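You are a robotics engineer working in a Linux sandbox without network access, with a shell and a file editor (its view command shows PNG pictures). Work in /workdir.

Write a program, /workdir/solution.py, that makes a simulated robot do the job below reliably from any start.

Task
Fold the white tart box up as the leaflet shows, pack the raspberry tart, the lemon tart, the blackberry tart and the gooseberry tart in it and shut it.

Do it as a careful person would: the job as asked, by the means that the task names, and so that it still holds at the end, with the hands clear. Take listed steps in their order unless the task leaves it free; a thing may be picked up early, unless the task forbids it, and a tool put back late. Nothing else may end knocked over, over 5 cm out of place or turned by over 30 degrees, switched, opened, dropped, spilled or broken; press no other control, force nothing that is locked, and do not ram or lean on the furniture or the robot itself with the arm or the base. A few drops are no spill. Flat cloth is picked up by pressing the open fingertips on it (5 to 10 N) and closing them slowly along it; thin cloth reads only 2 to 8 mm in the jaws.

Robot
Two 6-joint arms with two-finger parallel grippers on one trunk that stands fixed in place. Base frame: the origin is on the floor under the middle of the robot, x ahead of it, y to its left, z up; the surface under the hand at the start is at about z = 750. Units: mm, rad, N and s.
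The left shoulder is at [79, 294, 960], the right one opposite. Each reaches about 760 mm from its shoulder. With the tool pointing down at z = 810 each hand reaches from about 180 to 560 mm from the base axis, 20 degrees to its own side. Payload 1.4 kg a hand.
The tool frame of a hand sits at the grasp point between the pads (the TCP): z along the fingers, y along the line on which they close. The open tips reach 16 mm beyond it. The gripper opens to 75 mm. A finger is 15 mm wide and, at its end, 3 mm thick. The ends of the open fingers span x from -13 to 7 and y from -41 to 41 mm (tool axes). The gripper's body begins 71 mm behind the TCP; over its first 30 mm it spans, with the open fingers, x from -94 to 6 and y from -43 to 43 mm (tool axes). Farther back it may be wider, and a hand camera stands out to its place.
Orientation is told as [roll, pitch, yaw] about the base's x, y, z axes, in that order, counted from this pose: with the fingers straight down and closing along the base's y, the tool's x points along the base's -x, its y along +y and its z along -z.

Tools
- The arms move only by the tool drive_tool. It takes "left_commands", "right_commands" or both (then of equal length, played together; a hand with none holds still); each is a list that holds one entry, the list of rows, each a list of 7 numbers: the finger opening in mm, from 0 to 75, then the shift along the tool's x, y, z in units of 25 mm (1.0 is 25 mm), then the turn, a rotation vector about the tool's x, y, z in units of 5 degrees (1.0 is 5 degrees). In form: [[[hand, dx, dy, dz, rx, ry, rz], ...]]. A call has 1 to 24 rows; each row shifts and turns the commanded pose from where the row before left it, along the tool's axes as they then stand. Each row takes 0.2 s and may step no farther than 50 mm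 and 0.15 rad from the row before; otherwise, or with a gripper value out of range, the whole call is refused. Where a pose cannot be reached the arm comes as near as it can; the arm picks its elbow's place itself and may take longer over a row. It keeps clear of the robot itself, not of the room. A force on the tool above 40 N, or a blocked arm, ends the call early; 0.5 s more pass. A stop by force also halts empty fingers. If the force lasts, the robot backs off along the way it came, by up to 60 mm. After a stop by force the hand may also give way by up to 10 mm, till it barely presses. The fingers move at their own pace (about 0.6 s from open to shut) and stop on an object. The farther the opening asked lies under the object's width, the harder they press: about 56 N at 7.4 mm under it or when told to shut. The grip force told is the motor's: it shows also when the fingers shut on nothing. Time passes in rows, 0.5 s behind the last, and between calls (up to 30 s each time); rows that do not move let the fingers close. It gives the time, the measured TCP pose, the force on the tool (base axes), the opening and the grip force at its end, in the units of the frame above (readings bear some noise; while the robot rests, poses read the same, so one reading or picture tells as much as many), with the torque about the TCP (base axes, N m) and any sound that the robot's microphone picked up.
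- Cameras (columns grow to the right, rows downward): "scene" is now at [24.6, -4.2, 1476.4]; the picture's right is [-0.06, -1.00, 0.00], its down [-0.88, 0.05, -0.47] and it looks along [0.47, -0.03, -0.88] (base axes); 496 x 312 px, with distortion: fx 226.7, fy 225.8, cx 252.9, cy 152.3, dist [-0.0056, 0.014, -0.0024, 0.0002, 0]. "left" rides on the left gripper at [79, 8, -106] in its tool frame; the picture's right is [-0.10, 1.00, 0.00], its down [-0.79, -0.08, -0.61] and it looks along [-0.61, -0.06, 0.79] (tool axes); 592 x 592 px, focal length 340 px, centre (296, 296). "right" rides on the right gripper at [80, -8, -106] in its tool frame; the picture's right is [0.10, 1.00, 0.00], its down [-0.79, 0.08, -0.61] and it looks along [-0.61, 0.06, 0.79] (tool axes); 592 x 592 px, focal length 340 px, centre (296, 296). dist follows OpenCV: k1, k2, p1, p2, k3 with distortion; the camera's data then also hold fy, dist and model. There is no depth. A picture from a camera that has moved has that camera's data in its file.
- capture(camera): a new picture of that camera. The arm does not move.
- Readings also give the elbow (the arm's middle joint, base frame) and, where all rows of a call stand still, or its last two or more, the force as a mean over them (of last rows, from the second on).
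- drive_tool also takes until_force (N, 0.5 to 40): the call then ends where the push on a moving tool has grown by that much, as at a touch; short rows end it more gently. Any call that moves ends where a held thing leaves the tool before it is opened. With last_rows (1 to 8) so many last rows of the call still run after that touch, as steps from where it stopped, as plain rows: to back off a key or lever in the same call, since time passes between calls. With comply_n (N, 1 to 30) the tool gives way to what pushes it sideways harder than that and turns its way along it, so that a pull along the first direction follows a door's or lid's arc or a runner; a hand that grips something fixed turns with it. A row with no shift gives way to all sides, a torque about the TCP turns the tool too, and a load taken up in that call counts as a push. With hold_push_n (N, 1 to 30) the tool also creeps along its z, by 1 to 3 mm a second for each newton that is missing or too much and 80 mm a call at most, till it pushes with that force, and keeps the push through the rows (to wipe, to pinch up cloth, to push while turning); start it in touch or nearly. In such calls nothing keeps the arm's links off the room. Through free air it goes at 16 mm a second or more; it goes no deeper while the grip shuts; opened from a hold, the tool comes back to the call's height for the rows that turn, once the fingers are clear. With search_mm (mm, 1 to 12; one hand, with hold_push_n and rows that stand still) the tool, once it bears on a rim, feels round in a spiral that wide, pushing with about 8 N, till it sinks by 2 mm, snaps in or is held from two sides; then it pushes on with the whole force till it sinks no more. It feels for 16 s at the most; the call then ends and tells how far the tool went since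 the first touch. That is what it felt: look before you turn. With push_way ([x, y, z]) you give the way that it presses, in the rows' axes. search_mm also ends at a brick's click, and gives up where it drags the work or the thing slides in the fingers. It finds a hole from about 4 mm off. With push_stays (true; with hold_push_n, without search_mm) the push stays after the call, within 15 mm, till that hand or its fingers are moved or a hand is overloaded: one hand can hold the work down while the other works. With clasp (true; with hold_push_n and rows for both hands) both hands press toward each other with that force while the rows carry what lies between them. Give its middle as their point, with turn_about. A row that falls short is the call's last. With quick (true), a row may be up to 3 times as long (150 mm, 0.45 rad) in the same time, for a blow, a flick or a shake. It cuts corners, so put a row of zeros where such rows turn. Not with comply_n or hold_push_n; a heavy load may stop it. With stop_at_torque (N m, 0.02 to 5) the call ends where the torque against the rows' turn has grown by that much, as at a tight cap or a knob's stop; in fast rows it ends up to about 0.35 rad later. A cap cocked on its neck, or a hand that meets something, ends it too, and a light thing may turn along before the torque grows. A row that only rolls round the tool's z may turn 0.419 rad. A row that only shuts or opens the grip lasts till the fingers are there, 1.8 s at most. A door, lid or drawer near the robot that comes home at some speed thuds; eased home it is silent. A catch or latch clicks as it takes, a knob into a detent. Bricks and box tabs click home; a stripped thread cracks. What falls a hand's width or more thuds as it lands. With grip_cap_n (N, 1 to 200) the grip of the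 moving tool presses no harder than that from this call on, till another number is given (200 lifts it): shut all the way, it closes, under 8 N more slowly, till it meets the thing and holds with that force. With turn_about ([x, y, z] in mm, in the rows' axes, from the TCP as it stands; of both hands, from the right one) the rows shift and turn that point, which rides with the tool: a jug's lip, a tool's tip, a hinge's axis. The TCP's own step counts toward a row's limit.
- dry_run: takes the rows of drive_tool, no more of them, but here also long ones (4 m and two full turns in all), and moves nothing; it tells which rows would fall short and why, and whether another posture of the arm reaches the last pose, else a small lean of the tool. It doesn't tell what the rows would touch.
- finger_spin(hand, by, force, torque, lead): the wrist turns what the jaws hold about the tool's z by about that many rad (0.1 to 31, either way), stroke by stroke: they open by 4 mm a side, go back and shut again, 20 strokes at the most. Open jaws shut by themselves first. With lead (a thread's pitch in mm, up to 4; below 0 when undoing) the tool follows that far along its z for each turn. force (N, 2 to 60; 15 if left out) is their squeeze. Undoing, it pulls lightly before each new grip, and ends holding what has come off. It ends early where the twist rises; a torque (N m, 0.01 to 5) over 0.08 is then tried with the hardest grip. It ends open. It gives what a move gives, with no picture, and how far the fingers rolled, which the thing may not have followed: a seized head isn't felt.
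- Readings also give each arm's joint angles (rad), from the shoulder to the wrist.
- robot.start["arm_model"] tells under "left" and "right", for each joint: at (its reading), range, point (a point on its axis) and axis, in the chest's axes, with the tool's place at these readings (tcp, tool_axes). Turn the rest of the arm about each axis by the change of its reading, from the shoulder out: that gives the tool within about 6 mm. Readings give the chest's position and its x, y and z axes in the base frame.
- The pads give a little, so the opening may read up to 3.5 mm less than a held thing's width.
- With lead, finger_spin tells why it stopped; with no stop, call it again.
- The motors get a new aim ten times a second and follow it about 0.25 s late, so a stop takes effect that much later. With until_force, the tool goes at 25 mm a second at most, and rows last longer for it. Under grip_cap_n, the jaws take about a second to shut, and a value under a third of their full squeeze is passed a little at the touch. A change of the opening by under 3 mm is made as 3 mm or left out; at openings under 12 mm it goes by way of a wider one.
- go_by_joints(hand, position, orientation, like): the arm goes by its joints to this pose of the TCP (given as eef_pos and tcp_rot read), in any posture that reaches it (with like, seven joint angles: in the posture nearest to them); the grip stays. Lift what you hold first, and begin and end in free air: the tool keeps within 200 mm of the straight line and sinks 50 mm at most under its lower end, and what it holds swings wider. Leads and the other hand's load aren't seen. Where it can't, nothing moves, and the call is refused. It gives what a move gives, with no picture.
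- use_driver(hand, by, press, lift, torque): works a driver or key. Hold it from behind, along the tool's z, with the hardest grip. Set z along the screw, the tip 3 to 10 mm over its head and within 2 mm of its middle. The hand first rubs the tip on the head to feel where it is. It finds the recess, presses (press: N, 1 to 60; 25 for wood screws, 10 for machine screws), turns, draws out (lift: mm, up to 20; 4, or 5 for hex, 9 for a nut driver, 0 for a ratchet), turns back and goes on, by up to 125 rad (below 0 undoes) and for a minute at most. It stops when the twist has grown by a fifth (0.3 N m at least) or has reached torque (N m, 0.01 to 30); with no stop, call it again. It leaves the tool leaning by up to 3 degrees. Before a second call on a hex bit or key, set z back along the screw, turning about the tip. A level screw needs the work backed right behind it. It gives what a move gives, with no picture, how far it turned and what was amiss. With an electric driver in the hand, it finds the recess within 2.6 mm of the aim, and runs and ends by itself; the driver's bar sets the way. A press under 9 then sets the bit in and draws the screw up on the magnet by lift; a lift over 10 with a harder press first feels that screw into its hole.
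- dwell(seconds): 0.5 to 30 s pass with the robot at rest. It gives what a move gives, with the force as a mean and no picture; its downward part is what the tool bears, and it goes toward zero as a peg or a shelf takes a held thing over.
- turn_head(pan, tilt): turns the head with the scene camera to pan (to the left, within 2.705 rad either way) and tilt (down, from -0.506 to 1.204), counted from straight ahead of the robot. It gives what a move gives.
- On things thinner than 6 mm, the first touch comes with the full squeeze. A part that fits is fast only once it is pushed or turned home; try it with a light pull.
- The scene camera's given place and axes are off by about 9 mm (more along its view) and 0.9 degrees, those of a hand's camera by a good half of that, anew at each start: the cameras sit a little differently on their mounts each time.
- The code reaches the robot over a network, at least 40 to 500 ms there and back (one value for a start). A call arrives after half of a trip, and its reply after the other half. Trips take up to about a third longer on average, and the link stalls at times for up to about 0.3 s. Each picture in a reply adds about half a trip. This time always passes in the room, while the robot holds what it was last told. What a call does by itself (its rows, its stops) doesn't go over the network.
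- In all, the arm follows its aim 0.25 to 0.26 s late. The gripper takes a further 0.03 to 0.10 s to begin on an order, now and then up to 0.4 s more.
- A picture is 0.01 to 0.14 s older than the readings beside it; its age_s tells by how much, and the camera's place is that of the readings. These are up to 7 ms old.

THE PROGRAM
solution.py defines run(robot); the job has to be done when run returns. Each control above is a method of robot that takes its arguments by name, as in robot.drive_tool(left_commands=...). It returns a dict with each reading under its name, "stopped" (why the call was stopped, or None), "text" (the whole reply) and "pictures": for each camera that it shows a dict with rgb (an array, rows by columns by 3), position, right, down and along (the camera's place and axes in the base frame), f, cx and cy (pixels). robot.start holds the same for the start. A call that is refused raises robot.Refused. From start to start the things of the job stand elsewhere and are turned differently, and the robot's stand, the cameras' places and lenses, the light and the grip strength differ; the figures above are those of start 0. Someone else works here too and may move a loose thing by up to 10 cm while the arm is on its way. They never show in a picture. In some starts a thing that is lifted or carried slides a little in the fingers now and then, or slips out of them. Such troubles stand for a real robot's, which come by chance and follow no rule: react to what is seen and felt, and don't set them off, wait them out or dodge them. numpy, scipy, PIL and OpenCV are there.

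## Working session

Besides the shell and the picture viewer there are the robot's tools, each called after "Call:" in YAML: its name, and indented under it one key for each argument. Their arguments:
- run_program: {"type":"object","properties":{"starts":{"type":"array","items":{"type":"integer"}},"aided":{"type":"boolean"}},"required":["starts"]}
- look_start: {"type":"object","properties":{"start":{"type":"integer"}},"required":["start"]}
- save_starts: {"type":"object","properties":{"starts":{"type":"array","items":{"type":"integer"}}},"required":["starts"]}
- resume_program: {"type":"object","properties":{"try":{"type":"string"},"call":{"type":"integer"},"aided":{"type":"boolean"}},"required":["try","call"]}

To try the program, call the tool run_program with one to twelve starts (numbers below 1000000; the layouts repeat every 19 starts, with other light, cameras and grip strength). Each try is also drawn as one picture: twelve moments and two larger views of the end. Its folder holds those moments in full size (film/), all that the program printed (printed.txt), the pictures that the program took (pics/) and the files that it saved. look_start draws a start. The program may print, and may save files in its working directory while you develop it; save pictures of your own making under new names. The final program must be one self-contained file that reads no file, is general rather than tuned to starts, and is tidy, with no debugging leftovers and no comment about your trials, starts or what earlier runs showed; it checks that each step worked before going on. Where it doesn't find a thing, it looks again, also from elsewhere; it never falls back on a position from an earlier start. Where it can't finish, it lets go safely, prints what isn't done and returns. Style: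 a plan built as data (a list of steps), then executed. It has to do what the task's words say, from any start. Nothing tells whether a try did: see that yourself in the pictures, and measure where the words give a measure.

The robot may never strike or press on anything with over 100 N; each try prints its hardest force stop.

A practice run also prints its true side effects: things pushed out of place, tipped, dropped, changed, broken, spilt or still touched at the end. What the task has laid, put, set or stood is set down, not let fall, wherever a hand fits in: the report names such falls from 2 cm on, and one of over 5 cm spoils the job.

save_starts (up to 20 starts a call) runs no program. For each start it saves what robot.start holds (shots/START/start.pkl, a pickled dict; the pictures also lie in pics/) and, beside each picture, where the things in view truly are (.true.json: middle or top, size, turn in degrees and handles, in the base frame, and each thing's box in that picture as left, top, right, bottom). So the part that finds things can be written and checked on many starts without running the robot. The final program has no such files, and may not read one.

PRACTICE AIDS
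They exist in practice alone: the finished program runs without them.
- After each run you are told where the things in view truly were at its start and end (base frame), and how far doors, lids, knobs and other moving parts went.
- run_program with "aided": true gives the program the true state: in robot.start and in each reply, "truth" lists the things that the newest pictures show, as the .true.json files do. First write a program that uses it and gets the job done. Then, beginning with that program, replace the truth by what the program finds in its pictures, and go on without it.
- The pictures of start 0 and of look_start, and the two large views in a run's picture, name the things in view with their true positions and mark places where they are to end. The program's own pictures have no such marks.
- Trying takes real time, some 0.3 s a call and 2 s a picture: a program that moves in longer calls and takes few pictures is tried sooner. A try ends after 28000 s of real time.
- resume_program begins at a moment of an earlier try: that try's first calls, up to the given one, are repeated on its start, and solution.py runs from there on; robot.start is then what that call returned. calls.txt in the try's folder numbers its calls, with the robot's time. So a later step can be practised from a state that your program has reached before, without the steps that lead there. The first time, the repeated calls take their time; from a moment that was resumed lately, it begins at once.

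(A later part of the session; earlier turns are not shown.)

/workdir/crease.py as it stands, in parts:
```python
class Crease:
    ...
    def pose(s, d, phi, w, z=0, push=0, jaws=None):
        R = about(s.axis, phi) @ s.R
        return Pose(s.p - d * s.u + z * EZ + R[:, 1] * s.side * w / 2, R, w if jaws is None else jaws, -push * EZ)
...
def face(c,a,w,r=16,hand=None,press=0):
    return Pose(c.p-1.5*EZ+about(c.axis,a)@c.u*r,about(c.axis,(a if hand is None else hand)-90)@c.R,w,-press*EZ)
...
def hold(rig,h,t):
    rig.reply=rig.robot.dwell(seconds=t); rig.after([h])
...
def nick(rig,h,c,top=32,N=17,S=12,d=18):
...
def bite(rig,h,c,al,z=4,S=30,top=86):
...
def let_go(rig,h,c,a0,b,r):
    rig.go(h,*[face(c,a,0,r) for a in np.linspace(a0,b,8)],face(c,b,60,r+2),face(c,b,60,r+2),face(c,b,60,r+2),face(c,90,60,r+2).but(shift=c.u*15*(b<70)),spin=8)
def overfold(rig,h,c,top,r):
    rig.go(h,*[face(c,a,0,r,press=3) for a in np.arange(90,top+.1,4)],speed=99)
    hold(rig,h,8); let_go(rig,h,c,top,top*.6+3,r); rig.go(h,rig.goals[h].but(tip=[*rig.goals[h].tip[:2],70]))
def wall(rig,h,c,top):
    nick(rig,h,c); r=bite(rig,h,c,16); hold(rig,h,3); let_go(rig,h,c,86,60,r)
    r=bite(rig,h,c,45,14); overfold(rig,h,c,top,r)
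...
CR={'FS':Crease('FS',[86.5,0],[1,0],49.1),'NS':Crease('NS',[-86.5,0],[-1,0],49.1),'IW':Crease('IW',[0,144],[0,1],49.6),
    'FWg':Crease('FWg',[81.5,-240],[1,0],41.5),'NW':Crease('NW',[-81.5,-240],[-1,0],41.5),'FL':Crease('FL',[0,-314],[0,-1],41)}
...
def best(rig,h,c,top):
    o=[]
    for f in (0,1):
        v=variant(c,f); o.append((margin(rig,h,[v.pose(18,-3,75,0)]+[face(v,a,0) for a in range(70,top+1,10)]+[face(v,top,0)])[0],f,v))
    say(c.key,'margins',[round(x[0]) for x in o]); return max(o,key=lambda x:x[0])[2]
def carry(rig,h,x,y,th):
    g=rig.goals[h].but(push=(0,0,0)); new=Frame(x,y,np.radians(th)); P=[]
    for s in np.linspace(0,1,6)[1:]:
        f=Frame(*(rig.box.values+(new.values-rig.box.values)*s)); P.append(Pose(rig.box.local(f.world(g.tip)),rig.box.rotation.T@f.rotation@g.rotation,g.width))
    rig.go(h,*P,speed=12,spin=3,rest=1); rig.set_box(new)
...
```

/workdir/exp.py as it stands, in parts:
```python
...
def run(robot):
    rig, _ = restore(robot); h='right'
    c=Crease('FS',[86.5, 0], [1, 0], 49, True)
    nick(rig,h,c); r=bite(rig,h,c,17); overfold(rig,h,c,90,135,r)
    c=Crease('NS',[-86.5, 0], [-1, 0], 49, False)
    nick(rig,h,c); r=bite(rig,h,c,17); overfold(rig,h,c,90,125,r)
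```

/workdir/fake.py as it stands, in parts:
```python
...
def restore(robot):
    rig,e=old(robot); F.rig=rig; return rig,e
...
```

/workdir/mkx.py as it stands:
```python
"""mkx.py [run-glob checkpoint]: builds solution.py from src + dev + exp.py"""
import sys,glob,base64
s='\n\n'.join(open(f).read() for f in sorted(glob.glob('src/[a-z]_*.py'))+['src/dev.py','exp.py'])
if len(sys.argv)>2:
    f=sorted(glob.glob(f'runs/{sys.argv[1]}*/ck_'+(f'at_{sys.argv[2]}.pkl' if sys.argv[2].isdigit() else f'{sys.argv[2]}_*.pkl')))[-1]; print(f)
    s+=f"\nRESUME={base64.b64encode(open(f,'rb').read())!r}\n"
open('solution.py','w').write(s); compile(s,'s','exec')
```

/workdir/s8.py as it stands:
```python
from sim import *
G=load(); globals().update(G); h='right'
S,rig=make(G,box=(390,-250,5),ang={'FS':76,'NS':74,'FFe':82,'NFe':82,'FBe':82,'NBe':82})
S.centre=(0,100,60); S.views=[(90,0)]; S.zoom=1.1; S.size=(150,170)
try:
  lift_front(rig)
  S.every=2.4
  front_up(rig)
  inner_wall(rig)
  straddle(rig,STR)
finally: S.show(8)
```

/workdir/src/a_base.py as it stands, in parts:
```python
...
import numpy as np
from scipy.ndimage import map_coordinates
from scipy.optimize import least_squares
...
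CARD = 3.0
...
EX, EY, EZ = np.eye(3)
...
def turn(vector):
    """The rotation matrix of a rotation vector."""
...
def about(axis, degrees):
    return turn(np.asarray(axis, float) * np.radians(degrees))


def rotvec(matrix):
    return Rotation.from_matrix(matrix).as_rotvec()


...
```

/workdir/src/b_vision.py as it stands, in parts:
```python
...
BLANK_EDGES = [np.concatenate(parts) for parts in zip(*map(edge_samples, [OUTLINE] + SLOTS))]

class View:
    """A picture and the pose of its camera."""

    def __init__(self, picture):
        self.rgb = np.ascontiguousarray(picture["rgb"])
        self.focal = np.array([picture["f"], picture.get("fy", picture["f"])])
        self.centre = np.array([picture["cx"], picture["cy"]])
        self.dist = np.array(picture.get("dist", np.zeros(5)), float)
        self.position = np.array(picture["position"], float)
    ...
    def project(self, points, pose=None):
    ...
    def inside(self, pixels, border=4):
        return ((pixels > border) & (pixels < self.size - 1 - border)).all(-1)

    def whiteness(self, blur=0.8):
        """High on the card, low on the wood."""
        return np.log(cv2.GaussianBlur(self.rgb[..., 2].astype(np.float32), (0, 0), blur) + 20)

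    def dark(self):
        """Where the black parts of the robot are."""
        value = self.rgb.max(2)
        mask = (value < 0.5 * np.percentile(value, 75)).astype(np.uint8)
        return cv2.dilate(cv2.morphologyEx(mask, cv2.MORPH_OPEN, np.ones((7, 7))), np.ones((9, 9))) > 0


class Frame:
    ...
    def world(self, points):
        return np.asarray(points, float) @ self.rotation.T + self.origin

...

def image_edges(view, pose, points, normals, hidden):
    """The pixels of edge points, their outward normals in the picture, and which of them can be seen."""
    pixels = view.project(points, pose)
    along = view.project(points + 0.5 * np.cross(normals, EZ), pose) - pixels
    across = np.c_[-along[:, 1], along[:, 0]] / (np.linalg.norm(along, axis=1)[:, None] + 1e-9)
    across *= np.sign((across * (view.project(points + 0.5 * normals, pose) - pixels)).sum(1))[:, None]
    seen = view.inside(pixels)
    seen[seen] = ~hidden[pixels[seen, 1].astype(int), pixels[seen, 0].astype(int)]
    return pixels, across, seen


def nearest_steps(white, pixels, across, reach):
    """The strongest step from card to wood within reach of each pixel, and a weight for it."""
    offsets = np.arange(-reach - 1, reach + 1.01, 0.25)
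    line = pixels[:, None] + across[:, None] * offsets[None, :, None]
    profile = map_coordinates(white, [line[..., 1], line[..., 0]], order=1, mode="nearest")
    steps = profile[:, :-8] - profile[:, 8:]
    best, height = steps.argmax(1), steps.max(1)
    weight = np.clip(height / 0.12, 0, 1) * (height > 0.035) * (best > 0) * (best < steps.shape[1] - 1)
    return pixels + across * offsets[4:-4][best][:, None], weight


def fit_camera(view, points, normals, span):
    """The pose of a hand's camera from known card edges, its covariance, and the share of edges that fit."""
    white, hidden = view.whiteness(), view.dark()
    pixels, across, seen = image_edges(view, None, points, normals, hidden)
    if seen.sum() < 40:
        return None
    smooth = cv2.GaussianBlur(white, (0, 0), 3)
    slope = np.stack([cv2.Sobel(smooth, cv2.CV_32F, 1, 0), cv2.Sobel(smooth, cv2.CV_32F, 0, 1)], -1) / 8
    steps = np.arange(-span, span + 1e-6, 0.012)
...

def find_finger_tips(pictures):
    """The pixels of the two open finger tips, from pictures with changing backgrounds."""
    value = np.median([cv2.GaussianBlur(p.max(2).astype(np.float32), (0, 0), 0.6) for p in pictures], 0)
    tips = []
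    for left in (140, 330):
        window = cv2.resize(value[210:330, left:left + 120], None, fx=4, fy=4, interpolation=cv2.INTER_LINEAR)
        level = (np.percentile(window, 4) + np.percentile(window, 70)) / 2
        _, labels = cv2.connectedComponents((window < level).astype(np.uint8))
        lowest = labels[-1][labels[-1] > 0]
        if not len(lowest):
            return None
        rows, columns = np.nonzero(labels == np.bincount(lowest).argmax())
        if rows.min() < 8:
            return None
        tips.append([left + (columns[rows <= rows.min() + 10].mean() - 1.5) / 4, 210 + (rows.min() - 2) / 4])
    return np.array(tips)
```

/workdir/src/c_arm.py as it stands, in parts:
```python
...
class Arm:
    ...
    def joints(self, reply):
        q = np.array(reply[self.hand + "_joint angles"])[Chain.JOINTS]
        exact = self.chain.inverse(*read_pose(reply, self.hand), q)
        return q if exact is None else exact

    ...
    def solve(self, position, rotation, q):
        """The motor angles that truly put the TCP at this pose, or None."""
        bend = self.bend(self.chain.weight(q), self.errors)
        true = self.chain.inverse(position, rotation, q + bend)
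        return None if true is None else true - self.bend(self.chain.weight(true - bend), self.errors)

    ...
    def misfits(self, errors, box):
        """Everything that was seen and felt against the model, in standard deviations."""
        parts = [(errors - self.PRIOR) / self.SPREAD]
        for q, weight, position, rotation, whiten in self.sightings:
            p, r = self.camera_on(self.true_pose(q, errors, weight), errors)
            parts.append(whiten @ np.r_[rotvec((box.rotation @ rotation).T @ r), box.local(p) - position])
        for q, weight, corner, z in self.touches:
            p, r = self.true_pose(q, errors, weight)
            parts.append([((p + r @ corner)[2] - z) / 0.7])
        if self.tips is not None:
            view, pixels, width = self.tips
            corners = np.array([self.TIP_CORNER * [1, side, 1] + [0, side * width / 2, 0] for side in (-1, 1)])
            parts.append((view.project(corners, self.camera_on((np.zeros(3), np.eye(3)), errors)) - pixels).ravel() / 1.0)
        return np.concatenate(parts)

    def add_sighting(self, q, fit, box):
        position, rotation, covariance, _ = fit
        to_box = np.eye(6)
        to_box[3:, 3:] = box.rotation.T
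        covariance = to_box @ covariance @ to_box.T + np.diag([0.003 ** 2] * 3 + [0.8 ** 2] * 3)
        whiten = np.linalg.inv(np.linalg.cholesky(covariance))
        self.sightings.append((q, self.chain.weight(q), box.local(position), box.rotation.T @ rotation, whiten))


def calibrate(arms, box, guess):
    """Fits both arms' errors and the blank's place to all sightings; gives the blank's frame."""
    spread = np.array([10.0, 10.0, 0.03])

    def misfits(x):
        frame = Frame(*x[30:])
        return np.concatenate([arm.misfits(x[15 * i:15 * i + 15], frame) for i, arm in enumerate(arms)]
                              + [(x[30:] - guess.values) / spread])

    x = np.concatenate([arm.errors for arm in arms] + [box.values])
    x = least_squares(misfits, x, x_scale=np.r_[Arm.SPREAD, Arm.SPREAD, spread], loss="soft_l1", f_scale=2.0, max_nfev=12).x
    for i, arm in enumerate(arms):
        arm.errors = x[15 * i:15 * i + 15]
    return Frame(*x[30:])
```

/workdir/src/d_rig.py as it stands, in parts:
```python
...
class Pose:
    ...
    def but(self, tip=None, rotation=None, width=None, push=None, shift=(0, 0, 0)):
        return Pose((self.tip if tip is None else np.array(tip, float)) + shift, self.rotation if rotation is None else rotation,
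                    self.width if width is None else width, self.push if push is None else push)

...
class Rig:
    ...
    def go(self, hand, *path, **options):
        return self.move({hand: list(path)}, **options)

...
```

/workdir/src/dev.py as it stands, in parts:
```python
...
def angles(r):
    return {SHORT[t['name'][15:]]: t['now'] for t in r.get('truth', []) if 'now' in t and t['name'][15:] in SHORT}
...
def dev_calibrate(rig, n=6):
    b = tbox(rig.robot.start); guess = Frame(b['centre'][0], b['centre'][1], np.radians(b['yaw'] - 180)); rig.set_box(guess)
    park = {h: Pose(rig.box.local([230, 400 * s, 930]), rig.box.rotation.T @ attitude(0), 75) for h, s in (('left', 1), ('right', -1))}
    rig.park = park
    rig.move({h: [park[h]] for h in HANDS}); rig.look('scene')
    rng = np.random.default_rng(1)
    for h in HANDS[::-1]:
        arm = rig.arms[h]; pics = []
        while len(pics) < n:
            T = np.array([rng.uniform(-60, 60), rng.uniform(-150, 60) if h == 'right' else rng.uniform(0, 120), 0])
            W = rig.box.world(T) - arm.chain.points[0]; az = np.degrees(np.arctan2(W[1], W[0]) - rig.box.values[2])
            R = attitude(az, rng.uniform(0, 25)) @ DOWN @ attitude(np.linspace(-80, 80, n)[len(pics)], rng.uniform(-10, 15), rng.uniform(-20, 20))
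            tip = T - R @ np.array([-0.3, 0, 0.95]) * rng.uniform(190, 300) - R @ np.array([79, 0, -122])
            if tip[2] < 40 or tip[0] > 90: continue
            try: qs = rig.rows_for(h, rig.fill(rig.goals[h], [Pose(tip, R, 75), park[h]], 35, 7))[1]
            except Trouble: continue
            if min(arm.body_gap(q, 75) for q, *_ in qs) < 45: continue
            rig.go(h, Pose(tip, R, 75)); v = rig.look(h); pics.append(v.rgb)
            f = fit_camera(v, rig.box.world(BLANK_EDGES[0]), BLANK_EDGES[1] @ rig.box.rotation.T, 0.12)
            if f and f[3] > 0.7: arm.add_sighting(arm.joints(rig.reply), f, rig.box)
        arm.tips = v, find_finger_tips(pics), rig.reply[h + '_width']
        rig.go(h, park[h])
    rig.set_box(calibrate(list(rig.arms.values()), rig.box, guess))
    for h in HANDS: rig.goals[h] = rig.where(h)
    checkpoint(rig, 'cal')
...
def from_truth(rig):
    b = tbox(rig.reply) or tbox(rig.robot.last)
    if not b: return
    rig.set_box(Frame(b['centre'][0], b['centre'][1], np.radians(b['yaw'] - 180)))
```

```bash
cd /workdir && sed -i "s/^  front_up(rig)/  G['LEAN']=25; front_up(rig)/; s/^  straddle(rig,STR)/  G['LEAN']=0; straddle(rig,STR)/; s/box=(390,-250,5)/box=(390,-260,5)/" s8.py && rm v/a.png; python3 s8.py 2>&1| sed 's/ r\[[^ ]* M[^ ]*//; s/ [NF]Be82//g' | cut -c1-190 | tail -n +6
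```

```text
#6 r g[0,158,17] e[1.3,1.4,-0.5] w56 F[-1,3,17] G8 B390,-260,751,4 FFe91 FS77 IW18 NFe82 NS74 WT16   | FFe/r.ub2 FW/r.tb13 IW/r.ta12
#7 r g[0,158,17] e[1.6,2.0,-0.5] w54 F[-1,4,15] G8 B390,-260,751,4 FFe90 FS76 IW19 NFe82 NS74 WT15   | FFe/r.ub1 FW/r.tb12 IW/r.ta12
#8 r g[0,164,20] e[2.4,4.2,1.4] w74 F[1,4,15] G0 B390,-260,751,4 FFe92 FS77 IW7 NFe82 NS74 WT7   | FW/r.tb16
#9 r g[0,168,11] e[-0.0,0.0,-0.0] w75 F[0,0,0] G0 B389,-264,751,4 FFe82 FS76 IW7 NFe82 NS74 WT6   | 
#10 r g[0,167,4] e[-0.0,-0.0,0.0] w75 F[0,0,0] G0 B389,-264,751,4 FFe82 FS76 IW7 NFe82 NS74 WT6   | 
#11 r g[0,170,4] e[-0.4,0.8,5.3] w22 F[1,1,11] G30 B390,-272,751,4 FFe82 FS76 IW18 NFe82 NS74 WT4   | IW/r.ta30 IW/r.tb32
#12 r g[0,164,34] e[-4.0,-11.0,6.3] w3 F[-2,-4,13] G56 B389,-267,751,5 FFe82 FS76 IW47 NFe82 NS74 WT29   | IW/r.ta61 IW/r.tb69
#13 r g[0,147,40] e[-5.6,-2.5,3.5] w2 F[1,-3,4] G56 B385,-265,751,4 FFe82 FS76 IW50 NFe82 NS74 WT39   | IW/r.ta68 IW/r.tb69
#14 r g[0,90,64] e[0.2,-3.2,-5.3] w0 F[0,16,10] G43 B397,-284,754,7 tilt2 BW2 FFe82 FS76 FW36 IW57 NFe82 NS74 WT53   | IW/r.ta56 IW/r.tb37
#15 r g[0,90,64] e[1.0,-3.0,-5.3] w0 F[-1,16,10] G45 B403,-281,753,7 tilt1 BW1 FFe82 FS76 FW40 IW54 NFe82 NS74 WT52   | IW/r.ta59 IW/r.tb41
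#16 r g[0,144,105] e[0.0,-0.0,0.0] w60 F[0,0,0] G0 B395,-274,751,4 FFe82 FS76 FW19 IW30 NFe82 NS74 WT28   | 
#17 r g[0,141,92] e[-0.0,0.0,-0.0] w75 F[0,0,0] G0 B395,-274,751,4 FFe82 FS76 FW19 IW30 NFe82 NS74 WT28   | 
#18 r g[0,92,29] e[0.1,-0.2,0.1] w75 F[0,0,0] G0 B397,-291,751,3 FFe82 FS76 FW19 IW30 NFe82 NS74 WT28   | 
#19 r g[0,112,28] e[-0.0,-2.1,1.4] w3 F[0,0,0] G56 B399,-297,752,4 tilt1 FFe82 FS76 FW31 NFe82 NS74 WT21   | FW/r.ta20 FW/r.tb54 WT/r.ta24 IW/r.ta12 IW/r.ma4 IW/r.mb2 IW/r.ub2
#20 r g[0,90,34] e[3.7,4.9,2.5] w4 F[-2,3,6] G56 B406,-302,751,4 FFe82 FS76 FW46 IW1 NFe82 NS74 WT47   | FW/r.tb62 WT/r.ta44 IW/r.ta25 IW/r.ma2 IW/r.mb2 IW/r.ub1
#21 r g[0,90,34] e[4.2,4.6,2.5] w3 F[-1,2,4] G56 B408,-304,751,5 FFe82 FS76 FW44 NFe82 NS74 WT50   | FW/r.tb59 WT/r.ta33 IW/r.ta16 IW/r.ma11 IW/r.ua4 IW/r.mb3 IW/r.ub6
#22 r g[0,164,109] e[0.0,-0.0,0.0] w30 F[0,0,0] G0 B400,-301,751,3 FFe82 FS76 FW23 IW3 NFe82 NS74 WT27   | 
#23 r g[0,164,104] e[0.0,-0.0,0.0] w60 F[0,0,0] G1 B400,-301,751,3 FFe82 FS76 FW23 IW3 NFe82 NS74 WT27   | 
#24 r g[0,141,69] e[-0.0,0.0,-0.0] w60 F[0,0,0] G0 B400,-301,751,3 FFe82 FS76 FW23 IW3 NFe82 NS74 WT27   | 
#25 r g[0,141,69] e[0.3,1.5,-2.4] w1 F[0,17,0] G50 B397,-316,757,3 tilt2 BW1 FFe82 FS76 FW25 IW4 NFe82 NS74 WT28   | IW/r.ta86 IW/r.tb81
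#26 r g[0,104,71] e[-4.9,-1.9,-4.4] w1 F[-1,-11,-6] G47 B396,-311,751,3 FFe82 FS76 FW41 IW32 NFe82 NS74 WT50   | IW/r.ta72 IW/r.tb81
#27 r g[0,92,64] e[-0.4,-2.6,-5.5] w1 F[0,-12,-7] G54 B402,-312,751,2 FFe82 FS76 FW43 IW44 NFe82 NS74 WT60   | IW/r.ta58 IW/r.tb63
#28 r g[0,92,64] e[1.3,-3.8,-6.3] w1 F[0,9,5] G49 B409,-316,752,3 FFe82 FS76 FW39 IW47 NFe82 NS74 WT58   | IW/r.ta45 IW/r.tb35
#29 r g[0,45,43] e[-19.6,-0.5,-8.2] w45 F[0,0,0] G1 B400,-385,751,4 FFe82 FS76 FW23 IW23 NFe82 NS74 WT33   | 
#30 r g[0,45,43] e[-20.4,-1.1,-8.4] w45 F[0,0,0] G0 B400,-386,751,4 FFe82 FS76 FW23 IW23 NFe82 NS74 WT32   | 
#31 r g[0,79,72] e[-0.1,0.0,0.0] w60 F[0,0,0] G0 B400,-386,751,4 FFe82 FS76 FW22 IW22 NFe82 NS74 WT31   | 
#32 r g[0,89,112] e[0.0,0.0,0.0] w60 F[0,0,0] G0 B400,-386,751,4 FFe82 FS76 FW22 IW22 NFe82 NS74 WT31   | 
#33 r g[0,138,91] e[0.0,-0.0,-0.0] w75 F[0,0,0] G0 B400,-386,751,4 FFe82 FS76 FW22 IW22 NFe82 NS74 WT31   | 
#34 r g[0,138,66] e[-0.1,-0.1,0.0] w75 F[0,0,0] G0 B400,-385,751,4 FFe82 FS76 FW22 IW22 NFe82 NS74 WT31   | 
#35 r g[0,99,42] e[5.9,4.2,-5.6] w60 F[0,0,0] G0 B400,-395,751,3 FFe82 FS76 FW24 IW23 NFe82 NS74 WT33   | 
#36 r g[0,86,17] e[0.8,2.0,0.5] w15 F[2,2,7] G12 B400,-429,751,4 FFe82 FS76 FW25 IW23 NFe82 NS74 WT48   | FW/r.tb18 WT/r.ta8 IW/r.ta8
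#37 r g[0,86,17] e[-1.6,3.2,3.1] w5 F[-1,0,6] G56 B399,-430,751,4 FFe82 FS76 FW25 IW4 NFe82 NS74 WT65   | FW/r.tb56 WT/r.ta40 IW/r.ta27 IW/r.ub1
#38 r g[0,86,17] e[1.7,2.5,0.0] w40 F[0,0,0] G1 B399,-435,751,4 FFe82 FS76 FW22 IW16 NFe82 NS74 WT33   | 
#39 r g[0,86,87] e[0.2,2.5,-0.0] w40 F[0,0,0] G0 B399,-435,751,4 FFe82 FS76 FW22 IW16 NFe82 NS74 WT33   | 
```

```bash
cd /workdir && cat > x <<'E'
#!/bin/bash
# x RUN CALL < body : builds an experiment
cat crease.py > exp.py; echo "def run(robot):
    rig,_=restore(robot); h='right'" >> exp.py; sed 's/^/    /' >> exp.py; python3 mkx.py $1 $2 && python3 fake.py
E
chmod +x x; cat > lg <<'E'
#!/bin/bash
d=$(ls -d /workdir/runs/${2}* | tail -1); echo $d; tail -n ${1:-60} $d/log.txt | sed -E "${S:-s/ M\[[^ ]*//}" | cut -c1-${W:-200}; tail -5 $d/printed.txt 2>/dev/null | cut -c1-300
E
./x 025 cal <<'E'
from_truth(rig); c=best(rig,h,CR['FS'],138)
nick(rig,h,c); r=bite(rig,h,c,16); hold(rig,h,3); let_go(rig,h,c,86,60,r)
r=bite(rig,h,c,45,14); rig.go(h,face(c,90,0,r)); carry(rig,h,395,-260,5); overfold(rig,h,c,138,r)
wall(rig,h,best(rig,h,CR['NS'],132),132)
E
```

```text
runs/025_start14/ck_cal_28.pkl
FAKE FAIL Trouble('the right hand cannot reach [104.   0.  37.] of the box') ['let_go:rig.go(h,*[face(c,a,0,r) for a in np.linspace(a0,b,8)],face(c,b,60,r+2),face(c,b', 'go:return self.move({hand: list(path)}, **options)', 'move:planned = {hand: self.rows_for(hand, path) for hand, path in poses.items()}']
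```

```bash
cd /workdir && cat >> crease.py <<'E'
def ease(rig,h,c,r,a=50):
    rig.go(h,face(c,90,50,r).but(shift=c.u*(r+4)*np.cos(np.radians(a))-EZ*r*(1-np.sin(np.radians(a)))*.5),speed=6,rest=1)
def wall(rig,h,c,top):
    nick(rig,h,c); r=bite(rig,h,c,16); hold(rig,h,3); ease(rig,h,c,r)
    r=bite(rig,h,c,45,14); overfold(rig,h,c,top,r)
E
./x 025 cal <<'E'
from_truth(rig); c=best(rig,h,CR['FS'],138)
nick(rig,h,c); r=bite(rig,h,c,16); hold(rig,h,3); ease(rig,h,c,r)
r=bite(rig,h,c,45,14); rig.go(h,face(c,90,0,r)); carry(rig,h,395,-260,5); overfold(rig,h,c,138,r)
wall(rig,h,best(rig,h,CR['NS'],130),130)
E
```

```text
runs/025_start14/ck_cal_28.pkl
fake ok
```

Call:
resume_program:
  try: "025_start14"
  call: 28
  aided: true

```text
start 14: the program crashed; ended at 183 s after 45 calls; force stops 0; side effects: none; picture: runs/036_start14/film.png
truly, at the start (base frame, mm): white tart box middle [350.0, -206.0, 751.0], turned 161.0 degrees; raspberry tart middle [378.0, 179.0, 763.0], turned -114.0 degrees; white tart box inside top [349.0, -208.0, 753.0], turned 161.0 degrees; lemon tart middle [343.0, 100.0, 763.0], turned -114.0 degrees; blackberry tart middle [456.0, 145.0, 763.0], turned -114.0 degrees; gooseberry tart middle [422.0, 66.0, 763.0], turned -114.0 degrees; small baking sheet middle [400.0, 123.0, 755.0], turned -114.0 degrees; white tart box right front ear middle [284.0, -59.0, 751.0], turned to -0.0 degrees (shut 90.0, open 0.0); white tart box right side middle [245.0, -170.0, 751.0], turned to 0.0 degrees (shut 90.0, open 0.0); white tart box front wall middle [388.0, -96.0, 751.0], turned to -0.0 degrees (shut 90.0, open 0.0); white tart box wall top middle [397.0, -70.0, 751.0], turned to -0.0 degrees (shut 90.0, open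 0.0); white tart box inner wall middle [406.0, -44.0, 751.0], turned to 0.0 degrees (shut 90.0, open 0.0); white tart box right back ear middle [207.0, -279.0, 751.0], turned to 0.0 degrees (shut 90.0, open 0.0); white tart box left front ear middle [493.0, -131.0, 751.0], turned to -0.0 degrees (shut 90.0, open 0.0); white tart box left side middle [455.0, -242.0, 751.0], turned to 0.0 degrees (shut 90.0, open 0.0); white tart box back wall middle [312.0, -316.0, 751.0], turned to -0.0 degrees (shut 90.0, open 0.0)
truly, at the end (base frame, mm): white tart box middle [418.0, -260.0, 752.0], turned -175.0 degrees; raspberry tart middle [378.0, 179.0, 763.0], turned -114.0 degrees; white tart box inside top [419.0, -262.0, 753.0], turned -175.0 degrees; lemon tart middle [343.0, 100.0, 763.0], turned -114.0 degrees; blackberry tart middle [456.0, 145.0, 763.0], turned -114.0 degrees; gooseberry tart middle [422.0, 66.0, 763.0], turned -114.0 degrees; white tart box right side middle [308.0, -270.0, 754.0], turned to 5.2 degrees (shut 90.0, open 0.0); white tart box back wall middle [429.0, -376.0, 751.0], turned to -0.0 degrees (shut 90.0, open 0.0); white tart box right back ear middle [319.0, -385.0, 754.0], turned to 0.9 degrees (shut 90.0, open 0.0); white tart box front wall middle [408.0, -144.0, 752.0], turned to 0.0 degrees (shut 90.0, open 0.0); white tart box right front ear middle [297.0, -153.0, 754.0], turned to -0.0 degrees (shut 90.0, open 0.0); white tart box left side middle [509.0, -252.0, 776.0], turned to 79.6 degrees (shut 90.0, open 0.0); white tart box wall top middle [405.0, -116.0, 752.0], turned to -0.0 degrees (shut 90.0, open 0.0); white tart box inner wall middle [403.0, -89.0, 752.0], turned to -0.0 degrees (shut 90.0, open 0.0); white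 tart box left back ear middle [520.0, -367.0, 775.0], turned to -1.3 degrees (shut 90.0, open 0.0); white tart box left front ear middle [499.0, -135.0, 776.0], turned to -1.2 degrees (shut 90.0, open 0.0)
truly, parts that move: white tart box right front ear turns from 90 (shut) to 0 (open) degrees: -0 at the start, -0 to 0.1 on the way, -0 at the end; white tart box right side turns from 90 (shut) to 0 (open) degrees: 0 at the start, 0 to 6.6 on the way, 5.2 at the end; white tart box front wall turns from 90 (shut) to 0 (open) degrees: -0 at the start, -0 to 0.2 on the way, 0 at the end; white tart box wall top turns from 90 (shut) to 0 (open) degrees: -0 at the start, -0 to -0 on the way, -0 at the end; white tart box inner wall turns from 90 (shut) to 0 (open) degrees: 0 at the start, 0 to 0 on the way, -0 at the end; white tart box right back ear turns from 90 (shut) to 0 (open) degrees: 0 at the start, 0 to 0.9 on the way, 0.9 at the end; white tart box left front ear turns from 90 (shut) to 0 (open) degrees: -0 at the start, -1.7 to 0.3 on the way, -1.2 at the end; white tart box left side turns from 90 (shut) to 0 (open) degrees: 0 at the start, 0 to 135.7 on the way, 79.6 at the end
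Traceback (most recent call last):
  File "solution.py", line 829, in run
    wall(rig,h,best(rig,h,CR['NS'],130),130)
    ~~~~^^^^^^^^^^^^^^^^^^^^^^^^^^^^^^^^^^^^
  File "solution.py", line 823, in wall
    r=bite(rig,h,c,45,14); overfold(rig,h,c,top,r)
                           ~~~~~~~~^^^^^^^^^^^^^^^
  File "solution.py", line 674, in overfold
    hold(rig,h,8); let_go(rig,h,c,top,top*.6+3,r); rig.go(h,rig.goals[h].but(tip=[*rig.goals[h].tip[:2],70]))
                   ~~~~~~^^^^^^^^^^^^^^^^^^^^^^^^
  File "solution.py", line 671, in let_go
    rig.go(h,*[face(c,a,0,r) for a in np.linspace(a0,b,8)],face(c,b,60,r+2),face(c,b,60,r+2),face(c,b,60,r+2),face(c,90,60,r+2).but(shift=c.u*15*(b<70)),spin=8)
    ~~~~~~^^^^^^^^^^^^^^^^^^^^^^^^^^^^^^^^^^^^^^^^^^^^^^^^^^^^^^^^^^^^^^^^^^^^^^^^^^^^^^^^^^^^^^^^^^^^^^^^^^^^^^^^^^^^^^^^^^^^^^^^^^^^^^^^^^^^^^^^^^^^^^^^^^^^^^
  File "solution.py", line 520, in go
    return self.move({hand: list(path)}, **options)
           ~~~~~~~~~^^^^^^^^^^^^^^^^^^^^^^^^^^^^^^^
  File "solution.py", line 490, in move
    planned = {hand: self.rows_for(hand, path) for hand, path in poses.items()}
                     ~~~~~~~~~~~~~^^^^^^^^^^^^
  File "solution.py", line 477, in rows_for
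    raise Trouble(f"the {hand} hand cannot reach {np.round(pose.tip)} of the box")
<run_path>.Trouble: the right hand cannot reach [-68.   0.  23.] of the box
```

```bash
cd /workdir && ./lg 50
```

```text
/workdir/runs/036_start14
FS margins [1, 27]
#29 r g[106,0,23] e[-2.5,-0.5,1.8] w75 F[-1,0,2] r[0,1,0] G0 B350,-206,751,-19  
#30 r g[106,0,6] e[0.5,1.2,0.2] w75 F[-1,0,3] r[0,0,0] G0 B350,-206,751,-19  
#31 r g[106,0,1] e[2.1,0.4,0.2] w74 F[-4,-2,24] r[0,-1,0] G0 B350,-206,751,-19  
#32 r g[106,0,1] e[2.9,0.9,0.2] w60 F[3,1,22] r[0,-1,0] G14 B348,-205,751,-19  
#33 r g[106,0,4] e[2.6,2.0,0.3] w60 F[5,1,21] r[1,0,0] G13 B348,-205,751,-19 FS7 
#34 r g[102,0,16] e[0.6,1.0,-0.0] w58 F[2,1,24] r[1,1,1] G8 B348,-205,751,-19 FS37 
#35 r g[102,0,16] e[0.6,1.0,0.1] w58 F[2,1,23] r[1,0,1] G7 B348,-205,751,-19 FS37 
#36 r g[110,0,20] e[1.0,-1.1,-0.2] w74 F[0,0,23] r[0,0,0] G0 B348,-205,751,-19 FS16 
#37 r g[114,0,11] e[1.4,1.2,1.3] w74 F[-6,-2,1] r[0,-1,0] G0 B348,-205,751,-19 FS16 
#38 r g[109,0,4] e[-0.2,-0.5,0.1] w74 F[5,3,-1] r[0,0,0] G0 B348,-205,751,-19 FS16 
#39 r g[112,0,4] e[0.0,-0.2,1.3] w44 F[-3,-1,1] r[0,0,0] G0 B341,-204,752,-18 FS16 
#40 r g[107,0,34] e[-5.7,-1.6,2.5] w5 F[4,5,5] r[0,2,0] G53 B336,-204,751,-18 FS64 
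#41 r g[90,0,39] e[-4.3,-0.8,2.3] w2 F[4,2,3] r[0,2,0] G53 B337,-204,751,-18 FS85 
#42 r g[90,0,39] e[-4.7,-0.9,2.3] w2 F[3,2,2] r[0,2,0] G53 B337,-204,751,-18 FS86 
#43 r g[115,0,36] e[-1.3,3.3,1.1] w50 F[-5,-3,0] r[1,0,0] G0 B320,-200,752,-15 FS47 
#44 r g[97,0,14] e[-1.4,2.2,-0.4] w75 F[4,3,-2] r[1,1,0] G0 B320,-200,752,-15 FS47 
#45 r g[110,0,14] e[-3.0,0.5,2.8] w19 F[-2,1,9] r[0,1,0] G15 B312,-199,751,-14 FS50 
#46 r g[90,0,28] e[-2.6,2.1,-0.7] w3 F[6,2,-1] r[1,1,0] G13 B313,-200,752,-14 tilt1 FS86 
#47 r g[86,0,30] e[-2.4,2.2,-1.0] w3 F[5,2,-2] r[1,1,0] G13 B310,-199,753,-14 tilt1 FS87 
#48 r g[169,-9,30] e[-3.5,1.4,1.1] w3 F[-6,-2,1] r[1,1,-1] G13 B385,-256,755,5 tilt2 FS86 NS1 
#49 r g[65,0,20] e[-4.9,-1.3,-2.9] w3 F[-3,0,7] r[-1,2,0] G13 B378,-263,751,6 FS135 NS1 
#50 r g[65,0,20] e[-4.6,-2.1,-2.7] w3 F[-1,1,6] r[-1,1,-1] G13 B378,-263,751,6 FBe-2 FFe-2 FS136 NS1 
#51 r g[86,0,32] e[-4.4,0.9,0.6] w60 F[6,1,-2] r[0,1,0] G0 B403,-256,752,7 FBe-1 FFe-1 FS80 NS1 
#52 r g[86,0,70] e[3.6,-0.6,-0.2] w60 F[0,0,-3] r[0,-1,0] G0 B403,-256,752,7 FBe-1 FFe-1 FS80 NS1 
NS margins [18, 18]
#53 r g[-98,0,90] e[1.3,0.2,1.7] w75 F[4,-1,-1] r[0,0,0] G0 B403,-256,752,7 FBe-1 FFe-1 FS80 NS1 
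#54 r g[-106,0,23] e[-7.6,1.0,2.5] w75 F[1,0,1] r[0,2,0] G0 B403,-256,752,7 FFe-1 FS80 NS1 
#55 r g[-106,0,6] e[0.0,0.5,0.5] w75 F[-1,0,2] r[0,0,0] G0 B403,-256,752,7 FFe-1 FS80 NS1 
#56 r g[-106,0,1] e[-1.8,-0.9,0.5] w74 F[3,-1,21] r[0,0,0] G0 B403,-256,752,7 FFe-1 FS80 NS1 
#57 r g[-106,0,1] e[-0.7,-1.1,0.5] w58 F[0,0,16] r[0,0,0] G3 B399,-257,751,7 FFe-1 FS80 NS1 
#58 r g[-106,0,4] e[0.3,-0.8,0.1] w51 F[-5,-2,19] r[0,0,0] G10 B398,-257,751,7 FBe-1 FFe-1 FS80 NS7 
#59 r g[-102,0,16] e[9.9,-3.2,-6.2] w27 F[-1,1,11] r[-1,-2,0] G0 B402,-258,751,8 FBe-1 FFe-1 FS80 NS7 
#60 r g[-102,0,16] e[22.1,-5.0,-11.8] w0 F[2,1,9] r[-1,-5,0] G42 B402,-259,751,8 FBe-1 FFe-1 FS80 NS7 
#61 r g[-110,0,20] e[-3.0,-4.9,0.7] w74 F[-3,0,20] r[-1,1,1] G0 B402,-259,751,8 FBe-1 FFe-1 FS80 NS7 
#62 r g[-114,0,11] e[-4.9,0.8,1.3] w75 F[3,0,-2] r[0,1,0] G0 B403,-259,752,8 FFe-1 FS80 NS7 
#63 r g[-109,0,4] e[1.4,0.0,1.2] w75 F[-2,1,1] r[0,0,0] G0 B403,-259,752,8 FFe-1 FS80 NS7 
#64 r g[-112,0,4] e[-0.3,0.8,0.9] w43 F[0,2,-2] r[0,0,0] G0 B403,-259,752,8 FFe-1 FS80 NS7 
#65 r g[-107,0,34] e[0.5,0.8,1.6] w0 F[-1,-1,-1] r[1,0,0] G41 B418,-260,752,5 FBe-1 FS80 NS5 
#66 r g[-90,0,39] e[0.8,1.1,2.6] w0 F[-4,-1,0] r[1,0,0] G41 B418,-260,752,5 FBe-1 FFe-1 FS80 NS5 
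#67 r g[-90,0,39] e[0.9,1.2,2.7] w0 F[-3,0,1] r[1,0,0] G41 B418,-260,752,5 FBe-1 FFe-1 FS80 NS5 
#68 r g[-115,0,36] e[0.6,2.4,1.4] w50 F[3,0,0] r[1,0,0] G0 B418,-260,752,5 FFe-1 FS80 NS5 
#69 r g[-97,0,14] e[1.6,0.9,1.2] w75 F[-3,-1,2] r[1,0,0] G0 B418,-260,752,5 FBe-1 FFe-1 FS80 NS5 
#70 r g[-110,0,14] e[1.8,2.2,0.5] w25 F[4,-1,-3] r[1,0,0] G0 B418,-260,752,5 FFe-1 FS80 NS5 
#71 r g[-90,0,28] e[0.5,1.1,1.7] w0 F[-4,0,0] r[1,0,0] G40 B418,-260,752,5 FBe-1 FFe-1 FS80 NS5 
#72 r g[-68,0,23] e[14.6,-3.3,-11.7] w0 F[-3,0,2] r[-1,-4,0] G40 B418,-260,752,5 FBe-1 FFe-1 FS80 NS5 
#73 r g[-68,0,23] e[11.7,-2.9,-8.3] w0 F[-4,0,2] r[-1,-3,0] G40 B418,-260,752,5 FBe-1 FFe-1 FS80 NS5 
    planned = {hand: self.rows_for(hand, path) for hand, path in poses.items()}
                     ~~~~~~~~~~~~~^^^^^^^^^^^^
  File "solution.py", line 477, in rows_for
    raise Trouble(f"the {hand} hand cannot reach {np.round(pose.tip)} of the box")
<run_path>.Trouble: the right hand cannot reach [-68.   0.  23.] of the box
```

```bash
cd /workdir
cat > src/b_box.py <<'E'
# The box frame has its origin on the table under the middle of the base, X across the box and away
# from the robot, Y toward the double front wall, Z up. All measures are those of the flat blank.
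def oblong(x0, x1, y0, y1):
    return [(x0, y0), (x1, y0), (x1, y1), (x0, y1)]


def mirrored(polygon, side):
    return [(side * x, y) for x, y in polygon]


FRONT_EAR = [(89.5, 88), (134, 88), (134, 127), (124, 147.2), (89.5, 147.2)]
BACK_EAR = [(89.5, -88), (134, -88), (134, -124), (124, -144.6), (89.5, -144.6)]
WING = [(81.5, -147), (90, -148.7), (97, -153), (110, -168), (123, -192), (123, -291), (83, -308), (81.5, -308)]
SLOTS = [oblong(x, x + 36, 82.5, 86.7) for x in (-65, 29)]
# Each panel: the panel that it hangs on, a point of its crease, the way out from the crease, its convex pieces.
PANELS = {
    "base": (None, None, None, [oblong(-86.5, 86.5, -91.7, 91.6)]),
    "front wall": ("base", (0, 91.6), (0, 1), [oblong(-86.5, 86.5, 91.6, 140.5)]),
    "wall top": ("front wall", (0, 140.5), (0, 1), [oblong(-84, 84, 140.5, 147.3)]),
    "inner wall": ("wall top", (0, 147.3), (0, 1), [[(-84, 147.3), (84, 147.3), (81.3, 193.6), (-81.3, 193.6)],
                                                    oblong(-62, -32.5, 193.6, 196.4), oblong(32.5, 62, 193.6, 196.4)]),
    "back wall": ("base", (0, -91.7), (0, -1), [oblong(-86.5, 86.5, -140.8, -91.7)]),
    "lid": ("back wall", (0, -140.8), (0, -1), [oblong(-81.5, 81.5, -314, -140.8)]),
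    "flap": ("lid", (0, -314), (0, -1), [[(-76, -314), (76, -314), (66, -355), (-66, -355)]]),
}
for name, side in (("far", 1), ("near", -1)):
    PANELS[f"{name} side"] = ("base", (86.5 * side, 0), (side, 0), [mirrored(oblong(86.5, 135.6, -88, 88), side)])
    PANELS[f"{name} front ear"] = (f"{name} side", (110 * side, 88), (0, 1), [mirrored(FRONT_EAR, side)])
    PANELS[f"{name} back ear"] = (f"{name} side", (110 * side, -88), (0, -1), [mirrored(BACK_EAR, side)])
    PANELS[f"{name} wing"] = ("lid", (81.5 * side, -240), (side, 0), [mirrored(WING, side)])


def edge_samples(polygon, step=4.0):
    """Points along a convex polygon in the middle of the card, and their normals out of it."""
    corners = np.c_[polygon, np.full(len(polygon), CARD / 2)]
    samples = []
    for a, b in zip(corners, np.roll(corners, -1, 0)):
        length = np.linalg.norm(b - a)
        if length >= 8:
            normal = np.cross(b - a, EZ) / length
            normal *= np.sign(normal @ (a - corners.mean(0)))
            samples += [(a + (b - a) * s / length, normal) for s in np.linspace(2, length - 2, max(2, int(length / step)))]
    return np.array(samples)


SAMPLES = {name: np.concatenate([edge_samples(piece) for piece in panel[3]]) for name, panel in PANELS.items()}


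class Shape:
    """The card with its creases at given angles in degrees."""

    def __init__(self, angles):
        self.angles = {name: angles.get(name, 0.0) for name in PANELS}
        self.places = {"base": (np.eye(3), np.zeros(3))}
        for name, (parent, point, out, _) in PANELS.items():
            if parent:
                rotation, shift = self.places[parent]
                fold, hinge = about(np.cross(np.r_[out, 0], EZ), self.angles[name]), np.r_[point, CARD / 2]
                self.places[name] = rotation @ fold, rotation @ (hinge - fold @ hinge) + shift

    def but(self, changes):
        return Shape({**self.angles, **changes})

    def point(self, name, flat):
        """Where a point of the flat blank has got to."""
        rotation, shift = self.places[name]
        return np.asarray(flat, float) @ rotation.T + shift

    def faces(self):
        """The corners of each piece's two faces."""
        for name, panel in PANELS.items():
            for piece in panel[3]:
                yield [self.point(name, np.c_[piece, np.full(len(piece), z)]) for z in (0.0, CARD)]

    def edges(self):
        """For all edge samples: the point, the way out of the panel and the panel's normal."""
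        parts = [(self.point(name, samples[:, 0]), samples[:, 1] @ self.places[name][0].T,
                  np.tile(self.places[name][0][:, 2], (len(samples), 1))) for name, samples in SAMPLES.items()]
        return [np.concatenate(part) for part in zip(*parts)]
E
python3 - <<'E'
s=open('/workdir/src/b_vision.py').read()
a=s.index('class View'); b=s.index('def image_edges'); c=s.index('def nearest_steps'); d=s.index('def fit_camera'); e=s.index('def find_finger_tips')
open('/workdir/old_vision.py','w').write(s)
new='''def in_front(view, pose, polygon):
    """The part of a polygon that lies before the camera."""
    depth = (polygon - pose[0]) @ pose[1][:, 2] - 15
    kept = []
    for i in range(len(polygon)):
        if depth[i - 1] * depth[i] < 0:
            kept.append(polygon[i] + (polygon[i - 1] - polygon[i]) * depth[i] / (depth[i] - depth[i - 1]))
        if depth[i] >= 0:
            kept.append(polygon[i])
    return kept


def silhouette(view, pose, shape):
    """The pixels that the card covers."""
    mask = np.zeros(view.size[::-1], np.uint8)
    for faces in shape.faces():
        corners = in_front(view, pose, faces[0]) + in_front(view, pose, faces[1])
        if len(corners) > 2:
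            pixels = np.round(view.project(np.array(corners), pose) * 4).astype(np.int32)
            cv2.fillConvexPoly(mask, cv2.convexHull(pixels), 1, shift=2)
    return mask > 0


class Outline:
    """Those edge samples of a shape that a camera sees against the background."""

    def __init__(self, view, pose, shape, hidden):
        points, out, normals = shape.edges()
        along = np.cross(out, normals)
        pixels = view.project(points, pose)
        tangent = view.project(points + along, pose) - pixels
        length = np.linalg.norm(tangent, axis=1) + 1e-9
        across = np.c_[-tangent[:, 1], tangent[:, 0]] / length[:, None]
        across *= np.sign(((view.project(points + out, pose) - pixels) * across).sum(1))[:, None]
        face = np.sign(((view.project(points + normals, pose) - pixels) * across).sum(1)) * CARD / 2
        points = points + normals * face[:, None]
        pixels, covered = view.project(points, pose), silhouette(view, pose, shape)
        seen = view.inside(pixels, 8) & ((points - pose[0]) @ pose[1][:, 2] > 30)
        for mask, offset in ((hidden, 0), (covered, 2.5), (covered, 5)):
            columns, rows = np.round(pixels[seen] + across[seen] * offset).astype(int).T
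            seen[seen] = ~mask[rows, columns]
        self.seen, self.face = seen, face[seen, None]
        self.points, self.pixels, self.across = points[seen], pixels[seen], across[seen]
        self.weight = np.minimum(length[seen], 1.0)

    def on(self, shape):
        """The same samples with the creases at other angles."""
        points, _, normals = shape.edges()
        return points[self.seen] + normals[self.seen] * self.face


'''+s[c:d]+'''class Fit:
    """A camera's pose in the box frame and the card's shape, fitted to the card's edges in a picture."""

    def __init__(self, view, pose, shape, spread):
        self.view, self.pose, self.shape = view, pose, shape
        self.white, self.hidden = view.whiteness(), view.dark()
        self.guess, self.prior = pose, np.diag(np.array(spread, float) ** -2)
        self.share, self.count, self.covariance = 0.0, 0.0, None

    def outline(self):
        return Outline(self.view, self.pose, self.shape, self.hidden)

    def search(self, positions, rotations, blur):
        """How well the outline lies on edges from each of these camera poses."""
        outline = self.outline()
        some = slice(None, None, len(outline.points) // 150 + 1)
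        smooth = cv2.GaussianBlur(self.white, (0, 0), blur)
        slope = np.stack([cv2.Sobel(smooth, cv2.CV_32F, 1, 0), cv2.Sobel(smooth, cv2.CV_32F, 0, 1)], -1) * blur / 8
        slope[self.hidden] = slope[[0, -1]] = slope[:, [0, -1]] = 0
        pixels = self.view.project(outline.points[some], (positions[:, None], rotations))
        pixels = np.clip(pixels + 0.5, 0, self.view.size - 1).astype(int)
        rise = -(slope[pixels[..., 1], pixels[..., 0]] * outline.across[some]).sum(-1)
        return np.clip(rise, -0.036, 0.036) @ outline.weight[some]

    def refine(self, reaches, free=()):
        """Draws the outline onto the edges within ever smaller reaches; free names the creases that may turn."""
        first = self.shape
        for reach in reaches:
            outline = self.outline()
            if outline.weight.sum() < 12:
                self.share = 0.0
                return
            found, weight = nearest_steps(self.white, outline.pixels, outline.across, reach)
            turned = [outline.on(self.shape.but({name: self.shape.angles[name] + 1})) - outline.points for name in free]
            change = np.zeros(len(free))
            for _ in range(3):
                position, rotation = self.pose
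                points = outline.points + sum(way * degrees for way, degrees in zip(turned, change))
                local, normal = (points - position) @ rotation, outline.across
                miss = ((self.view.project(points, self.pose) - found) * normal).sum(1)
                pull = np.c_[normal, -(normal * local[:, :2]).sum(1) / local[:, 2]] * self.view.focal[0] / local[:, 2:] @ rotation.T
                jac = np.column_stack([np.cross(pull, points - position), -pull] + [(pull * way).sum(1) for way in turned])
                trust = weight * outline.weight / (1 + (4 * miss / reach) ** 2)
                prior = block_diag(self.prior, np.eye(len(free)) / 3.0 ** 2)
                away = np.r_[rotvec(rotation @ self.guess[1].T), position - self.guess[0],
                             np.array([self.shape.angles[name] - first.angles[name] for name in free]) + change]
                information = jac.T @ (jac * trust[:, None]) / 4 + prior
                step = -np.linalg.solve(information, jac.T @ (trust * miss) / 4 + prior @ away)
                self.pose, change = (position + step[3:6], turn(step[:3]) @ rotation), change + step[6:]
            self.shape = self.shape.but({name: self.shape.angles[name] + degrees for name, degrees in zip(free, change)})
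        self.count = outline.weight @ ((np.abs(miss) < 1.3) & (weight > 0))
        self.share = self.count / max(outline.weight.sum(), 30)
        self.covariance = np.linalg.inv(information)[:6, :6]

    def best_of(self, positions, rotations, blur, free=()):
        """Tries the most promising of these camera poses and keeps the one that fits best."""
        score, shape, tried = self.search(positions, rotations, blur), self.shape, []
        points = self.outline().points[::10]
        if len(points) < 2:
            return self
        pixels = self.view.project(points, (positions[:, None], rotations))
        for _ in range(4):
            best = score.argmax()
            score[np.median(np.linalg.norm(pixels - pixels[best], axis=2), axis=1) < 4 * blur] = -np.inf
            self.pose, self.shape = (positions[best], rotations[best]), shape
            self.refine([4 * blur, 3 * blur, 2 * blur, 1.5 * blur, 3, 2.5, 2.5], free)
            tried.append((self.share, self.count, self.pose, self.shape, self.covariance))
            if self.share > 0.8:
                break
        self.share, self.count, self.pose, self.shape, self.covariance = max(tried, key=lambda entry: entry[0])
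        return self


def lattice(*spans):
    """All combinations of values from -reach to reach, for pairs of reach and step."""
    axes = [np.arange(-round(reach / step), round(reach / step) + 1) * step for reach, step in spans]
    return np.stack(np.meshgrid(*axes), -1).reshape(-1, len(spans))


def fit_camera(view, box, span):
    """Fits a hand's camera to the flat blank when the hand may point elsewhere by span (rad)."""
    position, rotation = box.local(view.position), box.rotation.T @ view.rotation
    turns = Rotation.from_rotvec(lattice((span, 0.012), (span, 0.012), (0.05, 0.025))).as_matrix()
    fit = Fit(view, (position, rotation), Shape({}), [0.05] * 3 + [8.0] * 3)
    return fit.best_of(np.tile(position, (len(turns), 1)), rotation @ turns, 3.0)


def fit_box(view, box, shape, reach, swing, free=()):
    """Fits the card when it may have slid by reach (mm) and turned by swing (degrees)."""
    position, rotation = box.local(view.position), box.rotation.T @ view.rotation
    fit = Fit(view, (position, rotation), shape, [0.015, 0.015, 1.0, 100.0, 100.0, 2.0])
    points = fit.outline().points
    if len(points) < 12:
        return fit
    distance = np.linalg.norm(points - position, axis=1)
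    pivot = np.average(points, 0, distance ** -2) * [1, 1, 0]
    step = max(reach / 11, np.percentile(distance, 25) * 5 / view.focal[0])
    moves = lattice((reach, step), (reach, step), (np.radians(swing), step / 150))
    turns = Rotation.from_rotvec(moves[:, 2:] * EZ).as_matrix()
    blur = 0.55 * step * view.focal[0] / np.percentile(distance, 25)
    return fit.best_of(turns @ (position - pivot) + pivot + moves * [1, 1, 0], turns @ rotation, blur, free)


'''
open('/workdir/src/b_vision.py','w').write(s[a:b]+new+s[e:])
s=open('/workdir/src/a_base.py').read().replace("from scipy.ndimage","from scipy.linalg import block_diag\nfrom scipy.ndimage"); open('/workdir/src/a_base.py','w').write(s)
s=open('/workdir/src/c_arm.py').read(); a=s.index('    def add_sighting'); b=s.index('def calibrate')
s=s[:a]+'''    def add_sighting(self, q, fit):
        covariance = fit.covariance + np.diag([0.003 ** 2] * 3 + [0.8 ** 2] * 3)
        self.sightings.append((q, self.chain.weight(q), *fit.pose, np.linalg.inv(np.linalg.cholesky(covariance))))


'''+s[b:]
s=s.replace("rotvec((box.rotation @ rotation).T @ r)","rotvec(box.rotation.T @ r @ rotation.T)"); open('/workdir/src/c_arm.py','w').write(s)
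s=open('/workdir/src/dev.py').read()
s=s.replace("f = fit_camera(v, rig.box.world(BLANK_EDGES[0]), BLANK_EDGES[1] @ rig.box.rotation.T, 0.12)","f = fit_camera(v, rig.box, 0.12)").replace("if f and f[3] > 0.7: arm.add_sighting(arm.joints(rig.reply), f, rig.box)","if f.share > 0.7: arm.add_sighting(arm.joints(rig.reply), f)")
s+='''
MINE={'NS':'near side','FS':'far side','NFe':'near front ear','FFe':'far front ear','NBe':'near back ear','FBe':'far back ear','FW':'front wall','WT':'wall top','IW':'inner wall','BW':'back wall','LID':'lid','NW':'near wing','FWg':'far wing','FL':'flap'}
def draw_fit(f):
    im=f.view.rgb[...,::-1].copy(); o=f.outline(); found,w=nearest_steps(f.white,o.pixels,o.across,2.5); miss=np.abs(((found-o.pixels)*o.across).sum(1))
    for p,ok in zip(o.pixels,(miss<1.3)&(w>0)): cv2.circle(im,tuple((p*4).astype(int)),5,(0,160,0) if ok else (0,0,255),-1,cv2.LINE_AA,2)
    cv2.putText(im,'%.2f %d'%(f.share,f.count),(5,20),0,.7,(255,0,255),2); return im
'''
open('/workdir/src/dev.py','w').write(s)
E
mv src/b_box.py src/b_abox.py; ls runs/036_start14 | grep -v ck_; ls runs/025_start14/pics | head -40 | tr '\n' ' '; cat runs/025_start14/pics/$(ls runs/025_start14/pics | grep right.json | tail -1)
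```

```text
calls.txt
film
film.png
log.txt
printed.txt
rec.pkl
solution.py
000_left.json 000_left.png 000_right.json 000_right.png 000_scene.json 000_scene.png 002_scene.json 002_scene.png 004_right.json 004_right.png 006_right.json 006_right.png 009_right.json 009_right.png 011_right.json 011_right.png 013_right.json 013_right.png 016_right.json 016_right.png 020_left.json 020_left.png 022_left.json 022_left.png 024_left.json 024_left.png 027_left.json 027_left.png 029_left.json 029_left.png 031_left.json 031_left.png {"position": [272.3, -280.0, 1026.3], "right": [-0.9701, -0.2167, -0.1086], "down": [-0.2411, 0.8165, 0.5247], "along": [-0.025, 0.5351, -0.8444], "f": 339.9, "cx": 296.0, "cy": 296.0, "age_s": 0.104}
```

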